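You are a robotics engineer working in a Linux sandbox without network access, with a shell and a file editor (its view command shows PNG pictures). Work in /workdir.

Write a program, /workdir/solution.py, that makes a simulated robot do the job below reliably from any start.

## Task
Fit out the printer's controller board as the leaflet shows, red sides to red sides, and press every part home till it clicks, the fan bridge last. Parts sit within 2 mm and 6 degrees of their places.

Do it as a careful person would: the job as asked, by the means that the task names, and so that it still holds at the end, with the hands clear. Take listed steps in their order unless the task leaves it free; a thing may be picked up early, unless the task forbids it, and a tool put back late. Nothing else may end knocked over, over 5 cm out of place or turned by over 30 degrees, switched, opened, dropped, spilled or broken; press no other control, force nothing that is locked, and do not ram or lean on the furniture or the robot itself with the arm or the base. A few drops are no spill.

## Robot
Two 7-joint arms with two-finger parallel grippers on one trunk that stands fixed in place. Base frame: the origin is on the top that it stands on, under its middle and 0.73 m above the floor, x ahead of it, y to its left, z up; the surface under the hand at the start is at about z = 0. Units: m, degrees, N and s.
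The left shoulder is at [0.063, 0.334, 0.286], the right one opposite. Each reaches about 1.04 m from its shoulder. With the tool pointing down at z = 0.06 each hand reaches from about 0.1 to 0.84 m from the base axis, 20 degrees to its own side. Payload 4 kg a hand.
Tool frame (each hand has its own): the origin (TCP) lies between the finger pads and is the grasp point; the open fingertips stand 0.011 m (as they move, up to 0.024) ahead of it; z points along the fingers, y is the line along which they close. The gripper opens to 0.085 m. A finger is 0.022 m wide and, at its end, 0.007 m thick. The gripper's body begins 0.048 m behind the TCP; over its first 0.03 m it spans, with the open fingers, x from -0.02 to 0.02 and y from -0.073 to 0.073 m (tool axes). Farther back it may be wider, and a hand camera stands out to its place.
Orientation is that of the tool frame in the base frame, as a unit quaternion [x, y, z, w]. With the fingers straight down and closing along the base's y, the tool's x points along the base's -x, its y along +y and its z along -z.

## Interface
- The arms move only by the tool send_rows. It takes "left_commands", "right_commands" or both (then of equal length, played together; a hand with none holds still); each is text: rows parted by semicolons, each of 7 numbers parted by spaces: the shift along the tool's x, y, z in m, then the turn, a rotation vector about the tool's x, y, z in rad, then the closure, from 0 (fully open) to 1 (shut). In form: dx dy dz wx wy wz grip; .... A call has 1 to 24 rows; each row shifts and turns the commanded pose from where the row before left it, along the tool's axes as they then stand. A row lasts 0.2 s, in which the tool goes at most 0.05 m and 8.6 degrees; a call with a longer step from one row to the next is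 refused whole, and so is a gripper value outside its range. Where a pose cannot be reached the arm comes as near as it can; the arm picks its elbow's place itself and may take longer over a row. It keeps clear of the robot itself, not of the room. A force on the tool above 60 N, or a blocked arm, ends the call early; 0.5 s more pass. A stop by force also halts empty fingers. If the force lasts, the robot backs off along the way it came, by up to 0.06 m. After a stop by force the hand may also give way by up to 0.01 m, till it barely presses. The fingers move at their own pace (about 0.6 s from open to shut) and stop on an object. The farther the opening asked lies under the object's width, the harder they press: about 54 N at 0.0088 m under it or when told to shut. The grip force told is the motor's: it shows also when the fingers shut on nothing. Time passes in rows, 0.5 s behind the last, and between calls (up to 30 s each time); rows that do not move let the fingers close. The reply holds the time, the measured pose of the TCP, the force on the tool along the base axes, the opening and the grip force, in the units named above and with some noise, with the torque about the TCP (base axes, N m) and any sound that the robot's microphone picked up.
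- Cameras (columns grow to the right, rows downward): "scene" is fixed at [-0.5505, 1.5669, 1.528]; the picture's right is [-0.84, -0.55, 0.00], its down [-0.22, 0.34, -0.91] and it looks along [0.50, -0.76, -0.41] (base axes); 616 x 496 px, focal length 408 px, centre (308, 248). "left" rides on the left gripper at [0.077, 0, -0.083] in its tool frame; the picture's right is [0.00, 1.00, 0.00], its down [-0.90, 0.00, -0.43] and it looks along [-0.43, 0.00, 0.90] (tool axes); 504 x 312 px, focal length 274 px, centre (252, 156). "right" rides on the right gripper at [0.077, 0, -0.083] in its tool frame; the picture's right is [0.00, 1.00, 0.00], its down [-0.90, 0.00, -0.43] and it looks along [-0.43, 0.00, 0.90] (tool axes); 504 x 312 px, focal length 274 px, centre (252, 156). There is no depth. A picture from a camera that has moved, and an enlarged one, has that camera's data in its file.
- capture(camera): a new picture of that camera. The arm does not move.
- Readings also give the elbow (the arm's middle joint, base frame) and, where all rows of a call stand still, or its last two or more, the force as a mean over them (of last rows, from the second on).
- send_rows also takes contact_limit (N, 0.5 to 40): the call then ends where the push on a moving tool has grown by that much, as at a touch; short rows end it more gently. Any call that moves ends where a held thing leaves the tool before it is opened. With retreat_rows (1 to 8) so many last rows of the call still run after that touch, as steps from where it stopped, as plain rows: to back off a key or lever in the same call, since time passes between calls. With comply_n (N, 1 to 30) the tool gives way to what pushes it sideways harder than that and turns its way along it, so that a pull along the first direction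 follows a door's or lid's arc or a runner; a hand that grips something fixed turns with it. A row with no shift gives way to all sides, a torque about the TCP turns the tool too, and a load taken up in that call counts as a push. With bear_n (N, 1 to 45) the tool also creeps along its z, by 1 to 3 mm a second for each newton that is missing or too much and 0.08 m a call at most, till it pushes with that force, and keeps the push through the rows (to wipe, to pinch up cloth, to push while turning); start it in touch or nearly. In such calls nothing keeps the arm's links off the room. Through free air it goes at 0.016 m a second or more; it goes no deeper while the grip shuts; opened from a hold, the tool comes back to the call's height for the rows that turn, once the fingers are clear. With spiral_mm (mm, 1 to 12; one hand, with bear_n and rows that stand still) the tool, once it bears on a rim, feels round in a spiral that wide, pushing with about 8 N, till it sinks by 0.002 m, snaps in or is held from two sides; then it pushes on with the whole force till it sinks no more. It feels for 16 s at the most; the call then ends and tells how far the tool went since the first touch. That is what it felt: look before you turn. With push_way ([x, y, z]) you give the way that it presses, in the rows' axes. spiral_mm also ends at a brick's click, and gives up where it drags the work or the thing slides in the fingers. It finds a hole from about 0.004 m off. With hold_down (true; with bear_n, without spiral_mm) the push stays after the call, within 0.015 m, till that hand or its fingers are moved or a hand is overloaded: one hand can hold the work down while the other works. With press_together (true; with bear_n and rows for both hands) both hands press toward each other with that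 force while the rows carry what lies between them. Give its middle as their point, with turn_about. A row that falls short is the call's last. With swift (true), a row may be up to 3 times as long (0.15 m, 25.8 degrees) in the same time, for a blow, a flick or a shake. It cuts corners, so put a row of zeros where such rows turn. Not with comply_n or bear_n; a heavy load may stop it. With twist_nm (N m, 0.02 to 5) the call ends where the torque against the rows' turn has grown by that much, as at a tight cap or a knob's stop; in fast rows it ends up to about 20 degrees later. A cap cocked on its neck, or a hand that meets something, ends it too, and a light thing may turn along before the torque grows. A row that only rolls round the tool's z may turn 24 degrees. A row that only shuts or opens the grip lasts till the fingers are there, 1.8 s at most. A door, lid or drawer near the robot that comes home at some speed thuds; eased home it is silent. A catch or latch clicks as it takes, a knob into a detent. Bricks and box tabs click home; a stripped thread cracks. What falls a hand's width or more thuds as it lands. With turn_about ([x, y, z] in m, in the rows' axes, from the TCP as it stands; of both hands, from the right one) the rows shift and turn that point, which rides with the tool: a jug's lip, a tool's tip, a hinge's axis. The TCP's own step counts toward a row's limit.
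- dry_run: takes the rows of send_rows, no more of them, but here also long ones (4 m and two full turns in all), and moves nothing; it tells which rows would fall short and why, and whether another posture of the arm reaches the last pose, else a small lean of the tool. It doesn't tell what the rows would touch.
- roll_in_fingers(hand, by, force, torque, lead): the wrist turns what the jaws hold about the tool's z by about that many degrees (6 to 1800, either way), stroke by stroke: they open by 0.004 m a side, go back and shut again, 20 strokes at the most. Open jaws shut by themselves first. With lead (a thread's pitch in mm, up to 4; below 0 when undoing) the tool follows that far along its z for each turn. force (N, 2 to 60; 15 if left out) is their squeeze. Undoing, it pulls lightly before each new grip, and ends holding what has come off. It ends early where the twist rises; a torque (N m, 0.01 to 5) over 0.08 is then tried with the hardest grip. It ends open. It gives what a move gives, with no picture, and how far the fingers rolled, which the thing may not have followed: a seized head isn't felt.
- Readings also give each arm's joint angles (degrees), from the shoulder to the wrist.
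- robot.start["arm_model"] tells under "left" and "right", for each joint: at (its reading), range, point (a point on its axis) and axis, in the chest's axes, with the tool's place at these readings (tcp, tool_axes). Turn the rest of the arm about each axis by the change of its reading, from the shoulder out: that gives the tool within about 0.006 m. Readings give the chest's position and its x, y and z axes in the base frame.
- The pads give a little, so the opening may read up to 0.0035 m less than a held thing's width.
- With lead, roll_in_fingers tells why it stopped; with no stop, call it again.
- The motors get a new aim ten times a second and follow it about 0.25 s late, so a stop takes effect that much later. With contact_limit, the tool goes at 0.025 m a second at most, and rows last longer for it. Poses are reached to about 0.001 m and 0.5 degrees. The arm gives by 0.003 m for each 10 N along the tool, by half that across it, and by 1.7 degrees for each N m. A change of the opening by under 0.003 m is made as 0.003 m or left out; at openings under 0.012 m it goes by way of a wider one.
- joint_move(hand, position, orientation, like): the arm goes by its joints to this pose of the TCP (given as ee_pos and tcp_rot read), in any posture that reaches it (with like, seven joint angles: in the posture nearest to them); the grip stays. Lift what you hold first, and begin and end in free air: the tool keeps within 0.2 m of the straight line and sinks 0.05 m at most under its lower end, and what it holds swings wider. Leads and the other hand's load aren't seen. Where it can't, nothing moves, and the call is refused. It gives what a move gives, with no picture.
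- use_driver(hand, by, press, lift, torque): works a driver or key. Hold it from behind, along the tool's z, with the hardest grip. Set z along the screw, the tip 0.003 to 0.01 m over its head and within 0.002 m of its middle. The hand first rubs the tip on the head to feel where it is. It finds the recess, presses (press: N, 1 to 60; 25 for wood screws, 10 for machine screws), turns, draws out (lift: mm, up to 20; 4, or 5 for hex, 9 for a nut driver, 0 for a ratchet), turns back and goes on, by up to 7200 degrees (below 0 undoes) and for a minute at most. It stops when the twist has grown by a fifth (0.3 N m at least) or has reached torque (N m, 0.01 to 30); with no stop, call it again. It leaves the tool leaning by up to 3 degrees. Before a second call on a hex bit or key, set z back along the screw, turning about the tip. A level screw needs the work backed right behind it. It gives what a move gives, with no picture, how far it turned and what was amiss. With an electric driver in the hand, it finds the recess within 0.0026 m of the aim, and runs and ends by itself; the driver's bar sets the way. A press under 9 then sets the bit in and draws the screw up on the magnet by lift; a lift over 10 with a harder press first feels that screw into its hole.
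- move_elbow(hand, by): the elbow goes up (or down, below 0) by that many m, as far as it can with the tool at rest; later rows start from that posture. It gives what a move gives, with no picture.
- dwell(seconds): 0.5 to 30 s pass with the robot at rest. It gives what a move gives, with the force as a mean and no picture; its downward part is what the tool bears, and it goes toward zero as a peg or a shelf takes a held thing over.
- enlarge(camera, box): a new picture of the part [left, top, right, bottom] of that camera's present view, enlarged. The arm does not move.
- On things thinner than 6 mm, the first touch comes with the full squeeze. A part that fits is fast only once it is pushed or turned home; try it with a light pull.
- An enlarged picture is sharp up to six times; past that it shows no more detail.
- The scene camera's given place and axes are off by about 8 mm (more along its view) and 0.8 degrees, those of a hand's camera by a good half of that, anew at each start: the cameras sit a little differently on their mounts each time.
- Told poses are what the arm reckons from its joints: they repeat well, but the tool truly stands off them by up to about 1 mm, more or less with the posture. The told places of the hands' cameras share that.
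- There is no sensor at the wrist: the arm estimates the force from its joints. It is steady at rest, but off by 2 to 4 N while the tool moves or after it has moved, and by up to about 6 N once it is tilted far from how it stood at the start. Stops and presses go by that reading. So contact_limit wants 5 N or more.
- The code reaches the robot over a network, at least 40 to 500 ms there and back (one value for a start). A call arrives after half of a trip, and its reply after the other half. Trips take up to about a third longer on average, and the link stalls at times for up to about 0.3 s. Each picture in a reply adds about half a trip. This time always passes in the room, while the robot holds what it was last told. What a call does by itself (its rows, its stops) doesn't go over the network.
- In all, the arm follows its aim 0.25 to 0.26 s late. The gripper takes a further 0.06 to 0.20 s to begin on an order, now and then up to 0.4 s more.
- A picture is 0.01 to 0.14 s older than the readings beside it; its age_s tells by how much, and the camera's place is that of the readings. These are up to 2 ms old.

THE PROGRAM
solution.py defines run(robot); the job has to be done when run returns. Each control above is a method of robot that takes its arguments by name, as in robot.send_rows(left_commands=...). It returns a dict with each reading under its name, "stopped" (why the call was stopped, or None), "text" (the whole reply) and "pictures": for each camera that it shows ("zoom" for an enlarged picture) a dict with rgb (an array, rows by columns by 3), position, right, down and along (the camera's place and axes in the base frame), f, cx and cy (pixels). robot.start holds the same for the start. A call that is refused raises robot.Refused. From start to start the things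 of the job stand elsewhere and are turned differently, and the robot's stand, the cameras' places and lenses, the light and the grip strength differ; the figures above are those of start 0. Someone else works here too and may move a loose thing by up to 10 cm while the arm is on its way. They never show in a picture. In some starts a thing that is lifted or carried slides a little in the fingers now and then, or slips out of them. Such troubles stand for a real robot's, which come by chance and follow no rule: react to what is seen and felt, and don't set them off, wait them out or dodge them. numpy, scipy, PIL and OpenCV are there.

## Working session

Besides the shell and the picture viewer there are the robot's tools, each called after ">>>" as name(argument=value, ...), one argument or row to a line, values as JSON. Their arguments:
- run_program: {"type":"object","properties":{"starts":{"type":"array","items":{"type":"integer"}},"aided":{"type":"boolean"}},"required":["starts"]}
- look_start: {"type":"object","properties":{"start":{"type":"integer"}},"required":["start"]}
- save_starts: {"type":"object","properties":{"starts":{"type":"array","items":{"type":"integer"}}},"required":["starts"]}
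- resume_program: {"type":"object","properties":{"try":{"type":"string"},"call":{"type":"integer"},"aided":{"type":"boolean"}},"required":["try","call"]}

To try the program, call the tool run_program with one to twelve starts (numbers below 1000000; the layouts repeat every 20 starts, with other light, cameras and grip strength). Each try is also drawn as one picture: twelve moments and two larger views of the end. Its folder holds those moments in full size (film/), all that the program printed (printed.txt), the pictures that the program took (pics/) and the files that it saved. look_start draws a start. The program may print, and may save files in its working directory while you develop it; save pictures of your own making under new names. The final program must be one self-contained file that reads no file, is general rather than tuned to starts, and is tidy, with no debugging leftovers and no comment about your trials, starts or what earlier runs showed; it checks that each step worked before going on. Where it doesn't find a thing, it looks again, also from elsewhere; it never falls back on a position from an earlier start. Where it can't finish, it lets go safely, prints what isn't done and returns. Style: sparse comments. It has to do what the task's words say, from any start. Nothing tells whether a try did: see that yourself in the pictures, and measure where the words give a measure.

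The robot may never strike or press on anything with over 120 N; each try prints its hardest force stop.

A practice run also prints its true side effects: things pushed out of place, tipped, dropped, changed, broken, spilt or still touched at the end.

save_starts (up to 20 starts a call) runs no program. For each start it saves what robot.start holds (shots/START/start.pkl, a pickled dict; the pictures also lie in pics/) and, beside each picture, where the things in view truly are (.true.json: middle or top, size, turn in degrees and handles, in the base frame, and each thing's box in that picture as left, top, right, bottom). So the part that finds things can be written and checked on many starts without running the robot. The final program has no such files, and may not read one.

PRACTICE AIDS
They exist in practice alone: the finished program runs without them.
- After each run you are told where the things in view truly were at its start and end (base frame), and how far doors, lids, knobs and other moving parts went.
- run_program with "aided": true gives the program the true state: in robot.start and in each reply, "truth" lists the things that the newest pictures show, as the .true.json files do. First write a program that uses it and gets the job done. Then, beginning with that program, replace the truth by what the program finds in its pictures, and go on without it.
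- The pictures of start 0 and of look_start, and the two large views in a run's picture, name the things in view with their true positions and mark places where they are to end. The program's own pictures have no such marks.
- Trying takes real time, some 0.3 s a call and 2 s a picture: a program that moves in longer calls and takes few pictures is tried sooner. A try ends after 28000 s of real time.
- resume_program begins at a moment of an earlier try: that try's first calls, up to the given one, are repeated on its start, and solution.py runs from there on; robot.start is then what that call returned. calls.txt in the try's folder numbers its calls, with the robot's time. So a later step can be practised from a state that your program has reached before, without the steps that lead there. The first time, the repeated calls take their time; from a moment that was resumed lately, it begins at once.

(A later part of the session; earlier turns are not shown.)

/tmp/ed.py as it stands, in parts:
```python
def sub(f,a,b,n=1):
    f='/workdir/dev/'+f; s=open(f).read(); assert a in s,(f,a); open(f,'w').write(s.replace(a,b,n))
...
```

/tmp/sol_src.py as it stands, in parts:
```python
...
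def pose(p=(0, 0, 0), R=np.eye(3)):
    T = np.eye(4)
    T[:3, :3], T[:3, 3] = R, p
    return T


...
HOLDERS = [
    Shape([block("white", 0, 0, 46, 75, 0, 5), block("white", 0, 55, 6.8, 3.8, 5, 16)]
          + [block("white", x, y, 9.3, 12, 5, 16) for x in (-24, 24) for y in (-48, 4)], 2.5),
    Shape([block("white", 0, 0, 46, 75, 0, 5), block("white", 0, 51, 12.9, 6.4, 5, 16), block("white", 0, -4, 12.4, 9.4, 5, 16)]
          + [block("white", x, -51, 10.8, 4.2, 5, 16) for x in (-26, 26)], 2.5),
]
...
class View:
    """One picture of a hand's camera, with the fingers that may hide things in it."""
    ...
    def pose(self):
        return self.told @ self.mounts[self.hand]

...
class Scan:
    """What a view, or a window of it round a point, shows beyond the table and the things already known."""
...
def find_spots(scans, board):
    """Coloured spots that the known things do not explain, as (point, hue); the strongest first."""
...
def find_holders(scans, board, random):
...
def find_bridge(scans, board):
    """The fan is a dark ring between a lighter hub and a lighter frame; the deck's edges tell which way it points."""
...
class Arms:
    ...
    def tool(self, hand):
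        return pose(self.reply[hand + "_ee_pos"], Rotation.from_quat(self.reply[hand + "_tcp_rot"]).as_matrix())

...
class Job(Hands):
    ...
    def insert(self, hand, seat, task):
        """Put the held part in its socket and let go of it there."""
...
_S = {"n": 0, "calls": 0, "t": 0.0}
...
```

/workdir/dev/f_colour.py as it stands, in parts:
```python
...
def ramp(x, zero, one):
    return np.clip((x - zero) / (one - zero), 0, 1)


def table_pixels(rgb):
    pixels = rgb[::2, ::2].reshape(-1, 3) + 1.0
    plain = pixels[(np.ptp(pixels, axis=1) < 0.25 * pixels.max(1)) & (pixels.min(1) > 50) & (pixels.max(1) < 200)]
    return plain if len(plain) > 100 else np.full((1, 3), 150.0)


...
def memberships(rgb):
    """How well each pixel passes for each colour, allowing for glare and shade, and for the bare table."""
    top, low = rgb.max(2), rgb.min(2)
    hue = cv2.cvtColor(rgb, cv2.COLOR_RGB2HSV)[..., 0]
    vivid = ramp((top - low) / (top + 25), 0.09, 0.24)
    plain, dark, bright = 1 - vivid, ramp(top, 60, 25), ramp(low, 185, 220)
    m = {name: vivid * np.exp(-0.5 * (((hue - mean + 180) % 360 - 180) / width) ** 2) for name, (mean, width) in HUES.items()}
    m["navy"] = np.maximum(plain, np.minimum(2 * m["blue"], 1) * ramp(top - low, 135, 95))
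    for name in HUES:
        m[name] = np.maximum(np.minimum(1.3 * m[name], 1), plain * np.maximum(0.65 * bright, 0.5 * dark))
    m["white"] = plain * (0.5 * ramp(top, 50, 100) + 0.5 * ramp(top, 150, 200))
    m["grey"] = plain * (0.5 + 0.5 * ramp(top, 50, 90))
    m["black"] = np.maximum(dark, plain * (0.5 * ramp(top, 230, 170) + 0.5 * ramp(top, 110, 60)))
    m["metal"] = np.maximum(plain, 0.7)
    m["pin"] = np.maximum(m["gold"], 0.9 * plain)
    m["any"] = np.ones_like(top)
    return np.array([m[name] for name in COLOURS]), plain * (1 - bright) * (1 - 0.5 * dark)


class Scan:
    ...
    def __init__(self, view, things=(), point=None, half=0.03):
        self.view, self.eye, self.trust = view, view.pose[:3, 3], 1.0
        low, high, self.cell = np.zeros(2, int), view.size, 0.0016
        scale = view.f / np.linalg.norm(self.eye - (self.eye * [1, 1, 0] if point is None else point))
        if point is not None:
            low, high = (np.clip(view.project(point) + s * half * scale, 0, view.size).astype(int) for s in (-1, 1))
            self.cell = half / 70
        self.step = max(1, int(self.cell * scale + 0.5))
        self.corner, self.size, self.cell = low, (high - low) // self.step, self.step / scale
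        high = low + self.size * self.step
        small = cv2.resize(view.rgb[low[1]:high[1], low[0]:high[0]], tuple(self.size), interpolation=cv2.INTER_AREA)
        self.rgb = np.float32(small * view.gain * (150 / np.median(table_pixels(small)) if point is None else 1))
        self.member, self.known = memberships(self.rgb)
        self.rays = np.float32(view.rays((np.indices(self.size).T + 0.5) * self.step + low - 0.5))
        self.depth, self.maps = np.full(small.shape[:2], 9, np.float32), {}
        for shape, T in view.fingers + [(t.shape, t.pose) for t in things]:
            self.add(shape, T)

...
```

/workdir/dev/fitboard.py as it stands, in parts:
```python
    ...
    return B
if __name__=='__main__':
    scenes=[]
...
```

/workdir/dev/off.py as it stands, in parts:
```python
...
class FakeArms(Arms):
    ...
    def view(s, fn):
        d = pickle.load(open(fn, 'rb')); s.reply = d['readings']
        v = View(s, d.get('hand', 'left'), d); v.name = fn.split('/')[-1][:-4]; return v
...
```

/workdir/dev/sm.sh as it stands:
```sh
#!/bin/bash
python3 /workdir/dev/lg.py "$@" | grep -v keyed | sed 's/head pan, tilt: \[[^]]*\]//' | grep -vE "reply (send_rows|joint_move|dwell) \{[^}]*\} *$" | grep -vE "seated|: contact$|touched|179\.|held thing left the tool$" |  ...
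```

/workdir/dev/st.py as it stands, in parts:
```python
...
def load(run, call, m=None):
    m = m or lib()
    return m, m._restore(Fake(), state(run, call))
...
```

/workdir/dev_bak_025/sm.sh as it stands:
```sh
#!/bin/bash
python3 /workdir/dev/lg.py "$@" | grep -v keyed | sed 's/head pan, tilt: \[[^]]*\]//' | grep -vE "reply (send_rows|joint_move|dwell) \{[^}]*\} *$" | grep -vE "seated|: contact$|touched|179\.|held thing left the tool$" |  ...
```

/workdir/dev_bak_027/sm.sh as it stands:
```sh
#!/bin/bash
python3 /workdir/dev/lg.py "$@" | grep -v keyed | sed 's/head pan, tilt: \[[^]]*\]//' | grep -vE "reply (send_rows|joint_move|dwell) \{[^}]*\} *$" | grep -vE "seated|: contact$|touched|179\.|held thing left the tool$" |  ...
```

View /workdir/pics/v.png

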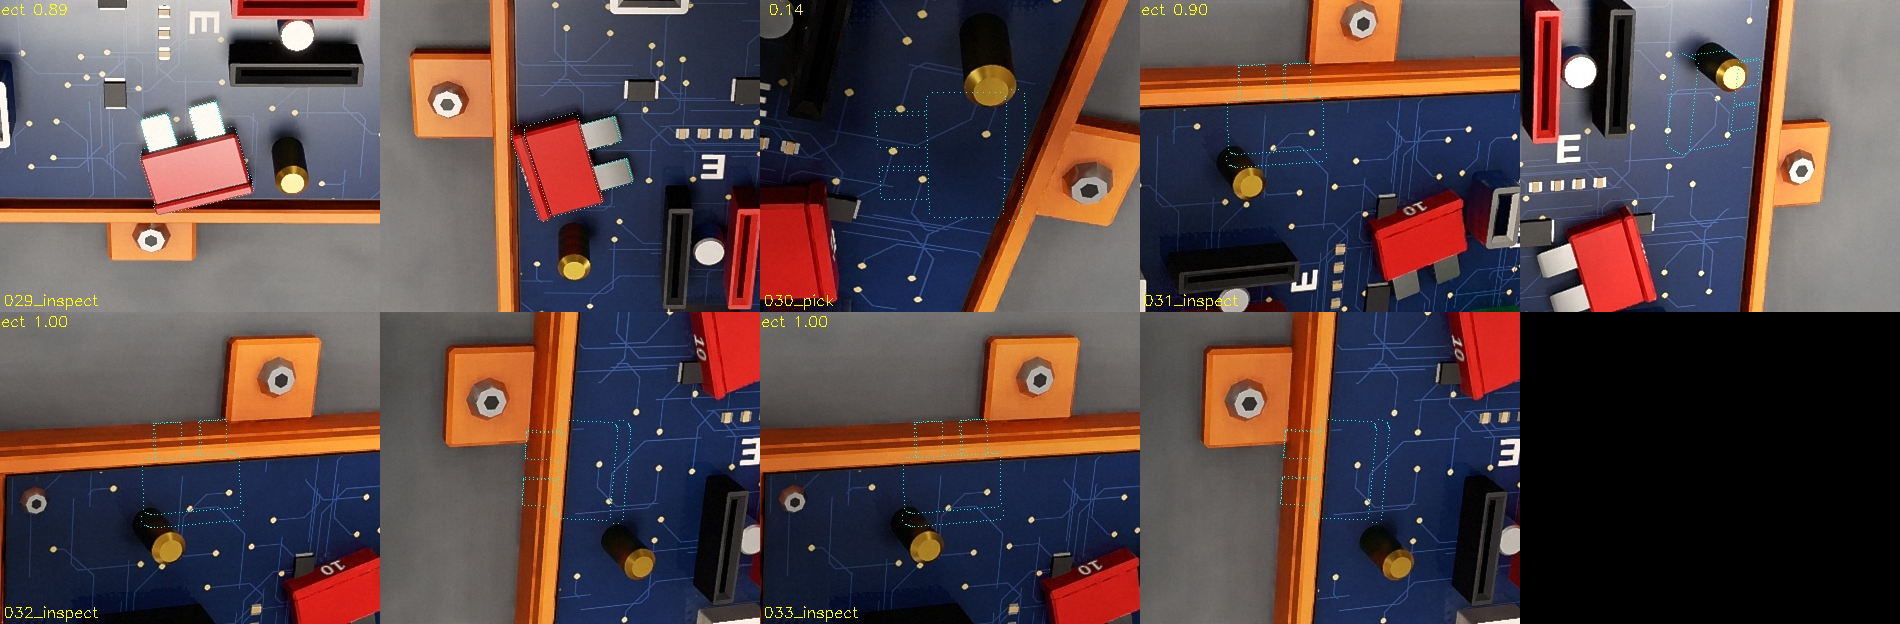

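```bash
cd /workdir; W=330 dev/sm.sh 028_start16 116 420 | grep -v "spot\|press\|register\|holder [0-9]" | head -60
```

```text
125 plan blue driver [0.334 0.223 0.011] 1.1 right 0.0095 0.0185 0.2144 False
234 #5 survey bridge[384,318,22] plug[399,49,11] stick[330,490,26] red fu[126,86,2] blue f[181,306,3] relay[342,136,13] blue d[264,560,8] gold d[191,360,7] blue d[124,261,8] blue d[376,347,9]
244 plan blue driver [0.264 0.559 0.007] 5.1 left 0.0203 0.0293 13.1331 True
374 #11 survey bridge[384,318,22] plug[399,49,11] stick[330,490,27] red fu[126,86,2] blue f[181,306,2] relay[342,135,13] blue d[124,261,8] gold d[191,360,8] blue d[264,393,7] blue d[377,351,8]
384 plan blue driver [0.264 0.393 0.007] 7.4 left 0.0203 0.0293 16.8122 True
```

View /workdir/runs/028_start16/f001_survey.jpg

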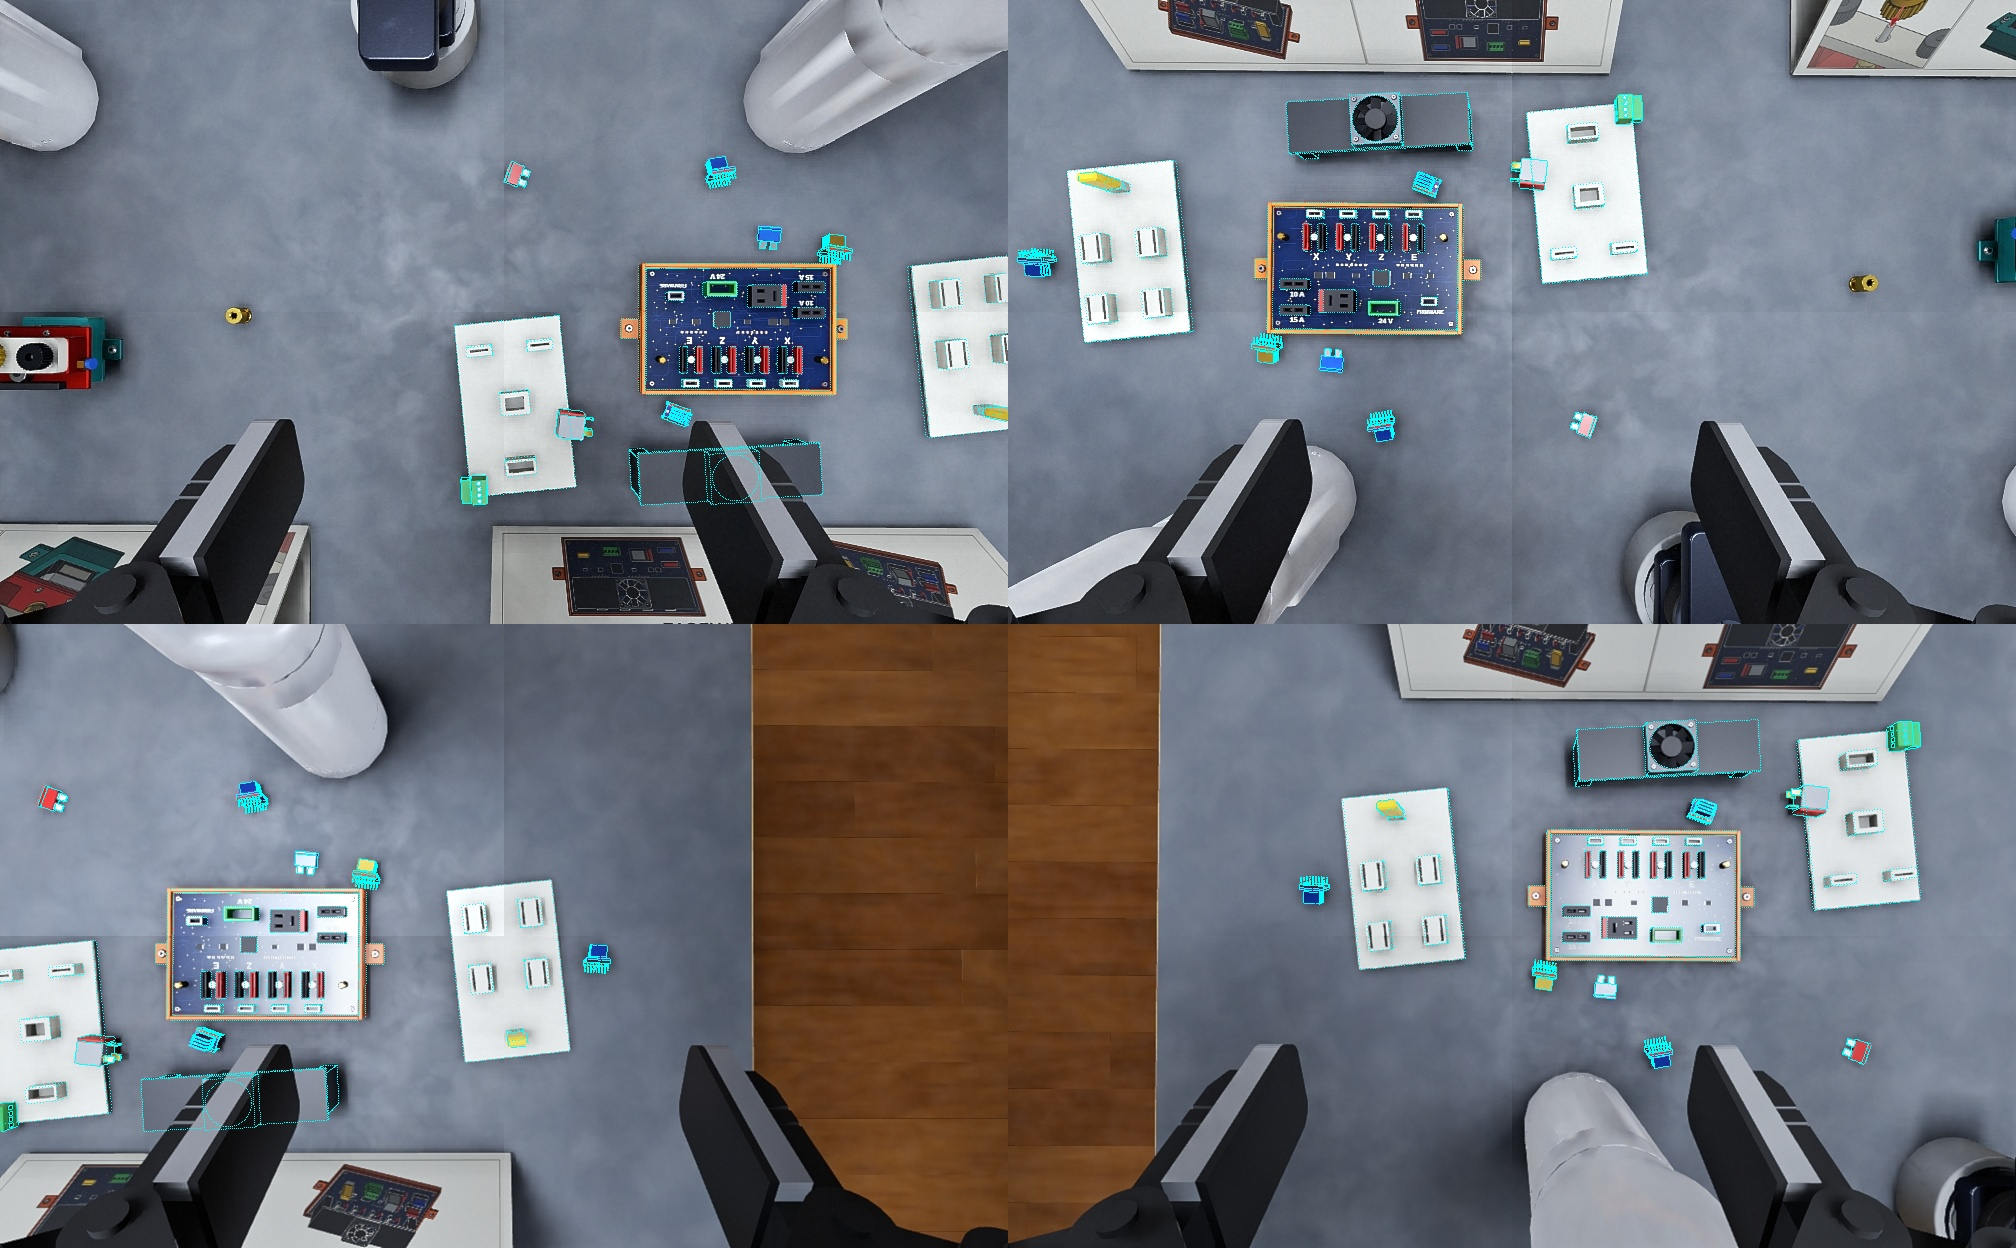

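```bash
cd /workdir; grep -n "#1 survey" runs/028_start16/log.txt | cut -c1-500;  awk -F'[][ ]' '$2>=125 && $2<=240' runs/028_start16/log.txt | grep -v "spot" | cut -c1-260 | head -30; grep -c survey runs/028_start16/log.txt; grep -E "TROUBLE" runs/028_start16/log.txt | cut -c1-150 | head -40
```

```text
15:[115 195s] #1 survey [('leaflet', [552, 275, 107], 20), ('holder', [328, 84, 8], 0), ('holder', [275, 483, 8], 0), ('bridge', [378, 260, 22], 0), ('plug', [399, 49, 11], 89), ('stick', [330, 490, 25], 0), ('red fuse', [126, 86, 2], 87), ('blue fuse', [181, 306, 2], 87), ('blue driver', [264, 559, 7], 103), ('relay', [342, 135, 12], 88), ('gold driver', [191, 360, 8], 103), ('blue driver', [124, 261, 8], 104), ('blue driver', [334, 223, 11], 0)]
[125 229s] #2 inspect blue driver 0.79 change [ 0.312 -0.305  0.232 -0.167 -0.252  0.106]
[125 229s] plan blue driver [0.334 0.223 0.011] 1.1 right 0.0095 0.0185 0.2144 False
[137 253s] #3 pick blue driver 0.87 change [ 0.024 -0.097  0.196  0.233  0.224 -0.097]
[142 261s] touched right False 0.0 0.4894
[143 262s] grip right 0.0095 0.0097 43.8 [-0.344 -0.259 -0.489]
[146 266s] #4 held blue driver 0.83 change [ 0.083  0.505 -0.094  0.769 -0.176 -0.356]
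[147 270s]   reply joint_move {'hand': 'right'} stopped (right hand): the held thing left the tool; the commanded pose is now the measured one
[147 270s] TROUBLE the right arm was stopped: stopped (right hand): the held thing left the tool; the commanded pose is now the measured one
[183 342s] holder 3933.0912 [0.328 0.083 0.   ]
[183 342s] holder 2583.8319 [0.274 0.483 0.   ]
[234 397s] #5 survey [('leaflet', [552, 275, 107], 20), ('holder', [328, 85, 8], 0), ('holder', [275, 483, 8], 0), ('bridge', [384, 318, 22], 0), ('plug', [399, 49, 11], 89), ('stick', [330, 490, 26], 1), ('red fuse', [126, 86, 2], 87), ('blue fuse', [181, 306
27
[147 270s] TROUBLE the right arm was stopped: stopped (right hand): the held thing left the tool; the commanded pose is now the measured one
[285 510s] TROUBLE the right arm was stopped: stopped (right hand): the held thing left the tool; the commanded pose is now the measured one
[499 884s] TROUBLE the left arm was stopped: stopped (left hand): the held thing left the tool; the commanded pose is now the measured one
[683 1215s] TROUBLE the blue driver is not where it was
[772 1357s] TROUBLE the blue driver is not where it was
[846 1463s] TROUBLE no blue driver is to be seen
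[1022 1662s] TROUBLE no blue driver is to be seen
[1185 1864s] TROUBLE no blue driver is to be seen
[1325 2088s] TROUBLE the blue driver is not where it was
[1405 2230s] TROUBLE the blue driver is not where it was
[1538 2421s] TROUBLE no blue driver is to be seen
[1721 2661s] TROUBLE the blue driver is not where it was
[1800 2783s] TROUBLE no blue driver is to be seen
[1976 3029s] TROUBLE the blue driver is not where it was
[2126 3251s] TROUBLE no blue driver is to be seen
[2554 4070s] TROUBLE the right arm was stopped: stopped (right hand): the held thing left the tool; the commanded pose is now the measured one
[2878 4658s] TROUBLE the blue driver is not where it was
[2941 4783s] TROUBLE the blue driver is not where it was
[2992 4893s] TROUBLE the blue driver is not where it was
[3140 5072s] TROUBLE no blue driver is to be seen
[3332 5299s] TROUBLE no blue driver is to be seen
[3473 5533s] TROUBLE the blue driver is not where it was
[3524 5659s] TROUBLE the blue driver is not where it was
[3652 5928s] TROUBLE the blue driver is not where it was
[3711 6060s] TROUBLE the blue driver is not where it was
[3758 6161s] TROUBLE no blue driver is to be seen
[3886 6313s] TROUBLE no blue driver is to be seen
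[4063 6564s] TROUBLE no blue driver is to be seen
```

```bash
cd /workdir; ls /tmp/*.py | tr '\n' ' '; sed -n 8,30p runs/028_start33/calls.txt | cut -c1-200; cat dev/ed.py; cat dev/c_arm.py | sed -n 1,127p
```

```text
/tmp/a.py /tmp/c1.py /tmp/carry.py /tmp/e1.py /tmp/ed.py /tmp/fg.py /tmp/mc.py /tmp/mcb.py /tmp/mem.py /tmp/near.py /tmp/ok.py /tmp/plancov.py /tmp/plandiag.py /tmp/pr.py /tmp/pr2.py /tmp/pr3.py /tmp/probe_drag.py /tmp/probe_dry.py /tmp/probe_none.py /tmp/slips.py /tmp/sol_src.py /tmp/t1.py /tmp/t2.py /tmp/t3.py /tmp/t4.py /tmp/t5.py /tmp/top.py /tmp/tr.py /tmp/unused.py /tmp/wb.py 8 14.9 s dwell
9 14.9 s enlarge
10 15.0 s enlarge
11 15.1 s enlarge
12 15.2 s enlarge
13 28.2 s joint_move
14 29.4 s dwell
15 29.5 s enlarge
16 29.6 s enlarge
17 29.7 s enlarge
18 29.8 s enlarge
19 34.5 s joint_move
20 35.7 s dwell
21 35.7 s enlarge
22 38.8 s joint_move
23 39.9 s dwell
24 40.0 s enlarge
25 44.7 s joint_move
26 45.8 s dwell
27 45.9 s enlarge
28 56.1 s joint_move
29 57.3 s dwell
30 57.4 s enlarge
def sub(f,a,b,n=1):
    f='/workdir/dev/'+f; s=open(f).read(); assert a in s,(f,a); open(f,'w').write(s.replace(a,b,n))
def between(f,a,b,new):
    f='/workdir/dev/'+f; s=open(f).read(); i=s.index(a); k=s.index(b,i) if b else len(s); open(f,'w').write(s[:i]+new+s[k:])
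# ---------------------------------------------------------------- arm and gripper geometry

HANDS = ("left", "right")
OTHER = {"left": "right", "right": "left"}
SIDE = {"left": 1.0, "right": -1.0}
JOINT_SIGN = {"left": np.array([-1.0, 1, 1, 1, 1, 1, 1]), "right": np.array([1.0, 1, -1, 1, -1, 1, -1])}
LINKS = np.array([[0, 5.4, 128.3], [0, 6.4, 210.4], [0, -6.4, 210.4], [0, -6.4, 208.4], [0, -0.2, 106], [0, 0, 167.4], [0, 0, 142.1]]) * MM
JOINT_MAX = np.radians([175, 126, 175, 145, 175, 117, 175])
JOINT_MIN = np.radians([-175, -126, -175, 2, -175, -117, -175])
JOINT_COST = np.array([1, 1, 0.8, 1, 0.4, 0.4, 0.25])
UPPER_ARM, FOREARM, HAND_LENGTH = 0.4208, 0.3144, 0.3095
FULL_OPENING = 0.0851
DOWN = np.diag([-1.0, 1.0, -1.0])
CAMERA = pose((0.077, 0, -0.083), turn((0, 1, 0), -25.55) @ turn(UP, 90))


def axis_turns(a, k):
    i, j = (k + 1) % 3, (k + 2) % 3
    R = np.zeros(a.shape + (3, 3))
    R[..., i, i] = R[..., j, j] = np.cos(a)
    R[..., j, i], R[..., i, j], R[..., k, k] = np.sin(a), -np.sin(a), 1
    return R


def forward(hand, q):
    """Joint places (the last one is the TCP) and tool axes for rows of joint angles."""
    q = np.atleast_2d(q) * JOINT_SIGN[hand]
    places, R = [np.tile([0.06, 0.33 * SIDE[hand], 0.1575], (len(q), 1))], np.eye(3)
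    for i in range(7):
        R = R @ axis_turns(q[:, i], 1 if i % 2 else 2)
        places.append(places[-1] + R @ (LINKS[i] * [1, SIDE[hand], 1]))
    return np.stack(places, 1), R * [-1, -1, 1]


BRANCHES = list(itertools.product(np.radians([0, -15, 15, -30, 30, -50, 50, -70, 70]), (1, -1), (1, -1)))
SWIVEL, SHOULDER_FLIP, WRIST_FLIP = np.array(BRANCHES).T


def postures(hand, T):
    """Joint angles for a fixed set of elbow swivels and branches, with each one's room to the joint ends."""
    R, aim = T[:3, :3], np.tile(T[:3, 3], (len(SWIVEL), 1))
    for _ in range(3):
        reach = aim - HAND_LENGTH * R[:, 2] - [0.06, 0.33 * SIDE[hand], 0.2858]
        length = np.clip(np.linalg.norm(reach, axis=1), 0.15, 0.733)[:, None]
        u = unit(reach)
        v = unit(UP - u[:, 2:] * u)
        ahead = (length ** 2 + UPPER_ARM ** 2 - FOREARM ** 2) / (2 * length)
        elbow = ahead * u + np.sqrt(UPPER_ARM ** 2 - ahead ** 2) * (np.cos(SWIVEL)[:, None] * v + np.sin(SWIVEL)[:, None] * np.cross(u, v))
        q1, q2 = np.arctan2(SHOULDER_FLIP * elbow[:, 1], SHOULDER_FLIP * elbow[:, 0]), SHOULDER_FLIP * np.arccos(elbow[:, 2] / UPPER_ARM)
        M = axis_turns(q1, 2) @ axis_turns(q2, 1)
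        fore = unit(np.einsum("nji,nj->ni", M, length * u - elbow))
        q3, q4 = np.arctan2(fore[:, 1], fore[:, 0]), np.arccos(fore[:, 2])
        W = (M @ axis_turns(q3, 2) @ axis_turns(q4, 1)).transpose(0, 2, 1) @ (R * [-1, -1, 1])
        s = WRIST_FLIP
        q = np.stack([q1, q2, q3, q4, np.arctan2(s * W[:, 1, 2], s * W[:, 0, 2]), s * np.arccos(np.clip(W[:, 2, 2], -1, 1)),
                      np.arctan2(s * W[:, 2, 1], -s * W[:, 2, 0])], 1) * JOINT_SIGN[hand]
        miss = T[:3, 3] - forward(hand, q)[0][:, -1]
        aim = aim + miss
    room = np.minimum(q - JOINT_MIN, JOINT_MAX - q)
    room[:, 3] = np.minimum(2 * (JOINT_MAX[3] - q[:, 3]), q[:, 3] - np.radians(12))
    room[:, 5] = np.minimum(room[:, 5], np.abs(q[:, 5]))
    return q, np.where(np.linalg.norm(miss, axis=1) < 0.003, np.degrees(room.min(1)), -1)


def pinned(hand, q, points):
    """Joint angles near the given rows that have the TCP at the given points."""
    for _ in range(6):
        tcp = forward(hand, q)[0][:, -1]
        slopes = np.stack([forward(hand, q + MM * axis)[0][:, -1] - tcp for axis in np.eye(7)], 2) / MM
        step = (np.linalg.pinv(slopes) @ (points - tcp)[..., None])[..., 0]
        q = np.clip(q + step.clip(-0.3, 0.3), JOINT_MIN + 0.15, JOINT_MAX - 0.1)
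    return q


def tip_reach(opening):
    """How far the fingertips stand ahead of the TCP."""
    return np.sqrt(0.0571 ** 2 - (opening / 2 - 0.0049) ** 2) - 0.0325


def hand_balls(opening):
    """Balls (x, y, z, radius) that cover the gripper behind its pads, its camera and the wrist."""
    w, tip = opening / 2, tip_reach(opening)
    knuckle = 0.052 + 0.2 * w
    half = [(0, w + 0.014, tip - 0.036, 0.014), (0, (w + 0.016 + knuckle) / 2, tip / 2 - 0.055, 0.016), (0, knuckle, -0.066, 0.015),
            (0, 0.025, -0.07, 0.028), (0.055, 0.025, -0.165, 0.024)]
    middle = [(0, 0, -0.105, 0.04), (0, 0, -0.14, 0.044), (0.08, 0, -0.098, 0.025), (0.05, 0, -0.11, 0.02)]
    return np.array(half + [(x, -y, z, r) for x, y, z, r in half] + middle)


def finger_shape(opening):
    w, tip = opening / 2 / MM, tip_reach(opening) / MM
    half = [(-11, 11, w, w + 7, tip - 37.5, tip), (-7, 7, w + 7, w + 14, tip - 50, tip - 7), (-19, 19, w + 2, w + 30, -55, tip - 38)]
    boxes = [("any", *b, 0) for b in half] + [("any", x0, x1, -y1, -y0, z0, z1, 0) for x0, x1, y0, y1, z0, z1 in half]
    return Shape(boxes + [("any", -22, 22, -70, 70, -140, -48, 0)])


def chain(a, b, count, radius):
    t = np.linspace(0, 1, count)[:, None]
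    P = np.asarray(a, float)[..., None, :] * (1 - t) + np.asarray(b, float)[..., None, :] * t
    return np.concatenate([P, np.full(P.shape[:-1] + (1,), radius)], -1)


def arm_balls(hand, q, extra):
    """Balls of upper arm (first 7), forearm (next 6), wrist (next 3) and of what rides on the tool, for rows of joint angles."""
    P, R = forward(hand, q)
    held = np.concatenate([P[:, -1:] + extra[:, :3] @ R.transpose(0, 2, 1), np.broadcast_to(extra[:, 3:], (len(P), len(extra), 1))], 2)
    links = chain(P[:, 1], P[:, 3], 7, 0.052), chain(P[:, 3], P[:, 5], 6, 0.048), chain(P[:, 5], P[:, 6], 4, 0.044)[:, 1:]
    return np.concatenate([*links, held], 1)


TRUNK = np.r_[chain((0, 0, 0.01), (0, 0, 0.06), 3, 0.046), chain((0.06, 0, 0.105), (-0.07, 0, 0.105), 7, 0.029),
              chain((0, 0, 0.14), (-0.15, 0, 0.77), 24, 0.03), [(-0.11, 0, 0.83, 0.08)]]
COLUMNS = np.concatenate([chain((0.06, y, 0.01), (0.06, y, 0.29), 9, 0.051) for y in (0.33, -0.33)])
SELF_GAP = 0.009
PARKED = np.radians([-50, 12, 0, 92, 0, 76, 0])
PARKED_BALLS = {hand: arm_balls(hand, PARKED, hand_balls(FULL_OPENING))[0] for hand in HANDS}


def ball_gap(a, b):
    return (np.linalg.norm(a[..., :, None, :3] - b[..., None, :, :3], axis=-1) - a[..., :, None, 3] - b[..., None, :, 3]).min((-1, -2))


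def view_pose(target, distance, azimuth=0.0, lean=0.0, roll=0.0):
    """Tool pose whose camera looks at a point from above, leaning toward an azimuth."""
    tilt = turn(turn(UP, azimuth) @ [0, 1, 0], lean)
    axes = tilt @ turn(UP, roll) @ np.array([[0.0, 1, 0], [1, 0, 0], [0, 0, -1]])
    return pose(np.asarray(target) + distance * tilt[:, 2], axes) @ inv(CAMERA)
```

```bash
cd /workdir; cp -r dev dev_bak_028; cat > dev/hold.py <<'E'
import sys, glob, pickle, numpy as np, cv2, time
sys.path.insert(0,'/workdir/dev'); import st
m=st.lib(); m._S['echo']=False
def panoramas(run):
    calls=[l.split() for l in open(f'/workdir/runs/{run}/calls.txt')]
    calls=[(int(c[0]),c[3]) for c in calls if c[0].isdigit()]
    firsts=[calls[i][0] for i in range(1,80) if all(c[1]=='enlarge' for c in calls[i:i+4]) and calls[i-1][1]=='dwell'][:4]
    im=cv2.imread(f'/workdir/runs/{run}/f001_survey.jpg')[:,:,::-1]
    tiles=[im[:624,:1008],im[:624,1008:],im[624:,:1008],im[624:,1008:]]
    _,job=st.load(run,110,m)
    views=[]
    for n,t in zip(firsts,tiles):
        _,j=st.load(run,n,m); j.mount=job.mount
        hand='right' if len(views)<2 else 'left'
        C=j.tool(hand)@m.CAMERA
        views.append(m.View(j,hand,dict(rgb=np.ascontiguousarray(t),f=2*273.9,cx=504,cy=312,position=C[:3,3],right=C[:3,0],down=C[:3,1],along=C[:3,2])))
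    return job,views
if __name__=='__main__':
    for run in sys.argv[1:]:
        job,views=panoramas(run)
        out=[]; m.debug=lambda *a: out.append(int(a[1]))
        fixed=[t for t in job.things if not t.loose and t.name!='holder']
        scans=[m.Scan(v,fixed) for v in views]
        hs=m.find_holders(scans,job.board,job.random)
        b=m.find_bridge(scans,job.board)
        spots=m.find_spots(scans,job.board)
        print(run,out,[(m.HOLDERS.index(h.shape),(h.pose[:2,3]*1000).round()) for h in hs],len(b),len(spots),[job.gain[h].round(2) for h in m.HANDS])
E
python3 dev/hold.py $(ls runs | grep -E "^02[578]")
```

```text
025_start17 [19708, 18540] [(1, array([ 284., -215.])), (0, array([291., 154.]))] 1 40 [array([1.04, 1.01, 0.95]), array([1.07, 1.  , 0.94])]
025_start2 [15307, 11591] [(1, array([285., -15.])), (0, array([229., 390.]))] 1 40 [array([1.09, 1.02, 0.91]), array([1.05, 1.02, 0.93])]
025_start3 [20225, 17840] [(1, array([ 285., -215.])), (0, array([285., 164.]))] 1 40 [array([1.06, 1.01, 0.94]), array([1.03, 1.  , 0.96])]
025_start5 [18059, 16422] [(1, array([ 301., -133.])), (0, array([264., 310.]))] 1 40 [array([1.05, 1.  , 0.95]), array([1.02, 1.  , 0.98])]
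025_start6 [14812, 9805] [(1, array([ 285., -115.])), (0, array([285., 264.]))] 1 40 [array([1.1 , 0.99, 0.92]), array([1.02, 1.01, 0.97])]
027_start11 [17373, 17290] [(0, array([186., 203.])), (1, array([ 285., -215.]))] 1 40 [array([0.98, 1.  , 1.02]), array([0.99, 1.  , 1.01])]
027_start12 [20451, 15998] [(1, array([ 285., -114.])), (0, array([255., 280.]))] 1 40 [array([1.04, 1.01, 0.95]), array([1.03, 1.01, 0.96])]
027_start2 [16402, 11739] [(1, array([285., -15.])), (0, array([229., 390.]))] 1 40 [array([1.09, 1.02, 0.91]), array([1.05, 1.02, 0.93])]
027_start7 [17939, 17323] [(0, array([285., 163.])), (1, array([ 285., -215.]))] 1 40 [array([0.99, 1.  , 1.01]), array([0.97, 1.01, 1.02])]
027_start8 [18948, 17080] [(1, array([283.,  50.])), (0, array([202., 433.]))] 1 40 [array([1.05, 1.01, 0.94]), array([1.02, 1.01, 0.98])]
027_start9 [19536, 15684] [(1, array([285.,  35.])), (0, array([260., 438.]))] 1 40 [array([1.04, 1.  , 0.96]), array([1.02, 1.  , 0.98])]
028_start14 [18666, 16144] [(1, array([ 266., -208.])), (0, array([310., 158.]))] 1 40 [array([0.96, 1.01, 1.04]), array([1.04, 1.  , 0.96])]
028_start16 [5261, 4642] [(1, array([328.,  84.])), (0, array([274., 482.]))] 1 40 [array([1.1 , 1.02, 0.9 ]), array([1.1 , 1.02, 0.91])]
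028_start18 [21115, 17600] [(1, array([ 285., -214.])), (0, array([307., 185.]))] 1 40 [array([1.02, 1.01, 0.97]), array([1., 1., 1.])]
028_start24 [20785, 18930] [(1, array([ 285., -115.])), (0, array([286., 251.]))] 1 40 [array([0.92, 1.01, 1.08]), array([0.97, 0.98, 1.06])]
028_start33 [1784] [] 1 40 [array([1.11, 1.02, 0.9 ]), array([1.1 , 1.02, 0.9 ])]
028_start39 [18547, 17229] [(0, array([268., 165.])), (1, array([ 198., -258.]))] 1 40 [array([1.06, 1.  , 0.95]), array([0.98, 1.  , 1.02])]
```

```bash
cd /workdir/dev; python3 - <<'E'
from ed import *
sub('f_colour.py','''    vivid = ramp((top - low) / (top + 25), 0.09, 0.24)
''','''    tint = (top - low) / (top + 25)
    vivid = ramp(tint, 0.09, 0.24)
''')
sub('f_colour.py','''m["white"] = plain * (0.5 * ramp(top, 50, 100) + 0.5 * ramp(top, 150, 200))''',
 '''m["white"] = np.maximum(plain * (0.5 * ramp(top, 50, 100) + 0.5 * ramp(top, 150, 200)), ramp(tint, 0.3, 0.2) * ramp(low, 150, 190))''')
sub('f_colour.py','''        self.rgb = np.float32(small * view.gain * (150 / np.median(table_pixels(small)) if point is None else 1))
''','''        exposure = 150 / np.median(table_pixels(small)) if point is None else 1
        self.rgb = np.float32(exposure * np.minimum(small * view.gain, 260 * view.gain.min()))
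''')
E
python3 hold.py 025_start2 025_start6 028_start14 028_start16 028_start24 028_start33 028_start39
```

```text
025_start2 [21866, 17750] [(1, array([285., -15.])), (0, array([229., 390.]))] 1 40 [array([1.09, 1.02, 0.91]), array([1.05, 1.02, 0.93])]
025_start6 [20497, 18429] [(1, array([ 285., -115.])), (0, array([285., 263.]))] 1 40 [array([1.1 , 0.99, 0.92]), array([1.02, 1.01, 0.97])]
028_start14 [19213, 16821] [(1, array([ 266., -208.])), (0, array([310., 158.]))] 1 40 [array([0.96, 1.01, 1.04]), array([1.04, 1.  , 0.96])]
028_start16 [20105, 19707] [(1, array([328.,  84.])), (0, array([274., 482.]))] 1 40 [array([1.1 , 1.02, 0.9 ]), array([1.1 , 1.02, 0.91])]
028_start24 [22153, 20340] [(1, array([ 285., -115.])), (0, array([286., 251.]))] 1 40 [array([0.92, 1.01, 1.08]), array([0.97, 0.98, 1.06])]
028_start33 [20910, 21030] [(1, array([159., -85.])), (0, array([295., 260.]))] 1 40 [array([1.11, 1.02, 0.9 ]), array([1.1 , 1.02, 0.9 ])]
028_start39 [19698, 18031] [(0, array([268., 165.])), (1, array([ 198., -258.]))] 1 40 [array([1.06, 1.  , 0.95]), array([0.98, 1.  , 1.02])]
```

```bash
cd /workdir/dev; python3 - <<'E'
from ed import *
sub('f_colour.py','''        self.rgb = np.float32(exposure * np.minimum(small * view.gain, 260 * view.gain.min()))
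''','''        unclipped = ramp(np.float32(small.min(2, keepdims=True)), 250, 200)
        self.rgb = np.float32(exposure * small * (1 + (view.gain - 1) * unclipped))
''')
E
python3 hold.py 025_start2 028_start16 028_start24 028_start33; cd ..; W=230 dev/sm.sh 028_start14 | grep -v "spot\|register\|holder [0-9]" | sed -n 1,200p | cut -c1-200 | tail -62
```

```text
025_start2 [21866, 17750] [(1, array([285., -15.])), (0, array([229., 390.]))] 1 40 [array([1.09, 1.02, 0.91]), array([1.05, 1.02, 0.93])]
028_start16 [20104, 19707] [(1, array([328.,  84.])), (0, array([274., 482.]))] 1 40 [array([1.1 , 1.02, 0.9 ]), array([1.1 , 1.02, 0.91])]
028_start24 [22108, 20187] [(1, array([ 285., -115.])), (0, array([286., 251.]))] 1 40 [array([0.92, 1.01, 1.08]), array([0.97, 0.98, 1.06])]
028_start33 [20960, 21089] [(1, array([159., -85.])), (0, array([295., 260.]))] 1 40 [array([1.11, 1.02, 0.9 ]), array([1.1 , 1.02, 0.9 ])]
111 #1 survey bridge[105,162,21] plug[379,-331,6] red fu[380,-211,3] blue f[159,-11,2] stick[368,162,26] blue d[393,266,7] blue d[387,-70,8] blue d[122,-155,8] gold d[274,155,12] relay[229,-224,13]
118 plan blue driver [0.392 0.266 0.008] 5.0 left 0.0203 0.0293 13.3252 True
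145 #5 held blue driver 0.8 change [ 3.2 0.1 -0.6 0.0 4.7 0.0]
205 plan blue driver [ 0.386 -0.069 0.007] 4.9 right 0.0203 0.0293 13.9939 True
296 plan blue driver [ 0.121 -0.155 0.007] 5.2 left 0.0203 0.0293 13.1656 True
393 plan gold driver [0.273 0.156 0.012] 7.9 right 0.0203 0.0293 1.8477 True
483 plan red fuse [ 0.38 -0.211 0.002] 10.4 right 0.0182 0.0272 3.7658 True
567 plan blue fuse [ 0.158 -0.011 0.002] 8.0 right 0.0182 0.0272 2.7543 True
666 plan relay [ 0.229 -0.223 0.013] 4.8 left 0.022 0.031 0.4214 True
739 #54 survey bridge[105,162,21] plug[378,-330,6] relay[76,-504,8] stick[367,162,27]
748 plan relay [ 0.076 -0.504 0.008] 4.2 right 0.022 0.031 15.1665 True
811 #58 survey bridge[105,162,21] relay[121,-439,8] plug[379,-331,5] stick[368,163,25]
820 aside relay [ 0.121 -0.438 0.007] 1.3889 right 0.022 0.031 29.4337
824 #60 pick relay 0.0 change [-0.0 0.0 0.0 0.0 -0.0 0.0]
825 TROUBLE the relay has moved
833 #61 inspect relay 0.0 change [ 11.7 0.8 16.2 61.7 -47.8 -32.5]
833 TROUBLE the relay is not where it was
880 #62 survey bridge[105,162,21] relay[167,-402,7] plug[379,-330,6] stick[367,162,26]
886 aside relay [ 0.167 -0.401 0.008] 1.5939 right 0.022 0.031 29.5697
906 lay relay right [ 0.236 -0.343 0.008]
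922 plan relay [ 0.238 -0.343 0.008] 3.8 left 0.022 0.031 0.4579 True
1015 aside plug [ 0.378 -0.329 0.007] 0.3224 right 0.021 0.03 0.558
1029 lay plug right [ 0.363 -0.31 0.008]
1041 plan plug [ 0.363 -0.311 0.007] 3.7 right 0.021 0.03 0.1295 True
1074 #80 held plug 0.8 change [-0.1 -1.3 -3.0 1.9 0.0 -0.1]
1144 #82 survey bridge[105,162,21] plug[290,100,9] stick[368,162,26]
1150 plan plug [0.289 0.1 0.01 ] 4.3 right 0.0141 0.0231 0.0612 True
1229 #90 held plug 0.4 change [ 1.0 0.3 -0.1 -0.3 -1.3 -0.3]
1229 no click [-1.592 0.35 1.038 -0.542 -1.514 -0.077]
1270 #92 inspect plug 0.7 change [-0.2 -2.6 -0.4 -8.4 -0.2 0.2]
1270 pushed True [-0.296 -2.602 -0.406 -8.462 -0.297 0.266]
1276 #93 inspect plug 0.7 change [ 0.0 2.2 0.4 7.1 -0.1 0.1]
1276 plan plug [ 0.226 -0.043 0.025] 0.4 right 0.0142 0.0232 1.321 False
1287  reply send_rows {}  | heard: pop
1289 #95 held plug 0.5 change [ 0.5 0.2 -0.1 1.0 0.0 -0.9]
1325  reply send_rows {} right hand out of reach, approached as far as the arm can: row 2 (row 2: the arm would meet the other arm; short by 0.02 m and 0.0 degrees) | 
1334 plan stick [0.366 0.162 0.028] 0.4 right 0.0074 0.0164 0.3146 False
1347 #101 held stick 0.7 change [ 9.1 -0.4 -7.0 0.3 -6.4 0. ]
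1356 #102 held stick 0.6 change [-7.5 0.8 7.8 0.7 1.8 0.0]
1380 no click [ 0.097 0.358 5.206 -0.015 0.13 -0.417]
1385  reply send_rows {} right hand out of reach, approached as far as the arm can: row 3 (row 3: the arm would meet the other arm; short by 0.013 m and 0.0 degrees) | 
1414 #106 inspect stick 0.7 change [ 6.4 0.3 -4.9 -19.0 -1.0 -174.7]
1414 pushed False [ 6.455 0.347 -4.917 -19.029 -1.059 -174.766]
1420 #107 inspect stick 0.9 change [ 9.9 -0.2 8.4 -42.4 -0.2 171.7]
1420 plan stick [ 0.233 -0.092 0.034] 1.6 left 0.0074 0.0164 25.104 False
1491 plan bridge [0.105 0.162 0.021] 0.4 right 0.04 0.049 0.2317 False
1518 #117 held bridge 0.5 change [ 0.1 0.0 -3.4 0.0 -0.9 0.0]
1576 #120 survey bridge[287,-32,26]
1582 #121 inspect bridge 0.3 change [ 3.3 -0.4 4.6 -0.1 0.3 -1.3 ]
1582 TROUBLE the bridge is not where it was
1627 #122 survey bridge[288,-32,26]
1633 #123 inspect bridge 0.3 change [ 4.1 0.3 6.4 0.6 -0.5 -0.9]
1633 TROUBLE the bridge is not where it was
1718 #124 survey bridge[287,-25,33]
1724 plan bridge [ 0.287 -0.026 0.035] 0.4 right 0.04 0.049 0.2144 False
1781  reply send_rows {} right hand out of reach, approached as far as the arm can: row 2 (row 2: the arm would meet the other arm; short by 0.01 m and 0.0 degrees) | 
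```

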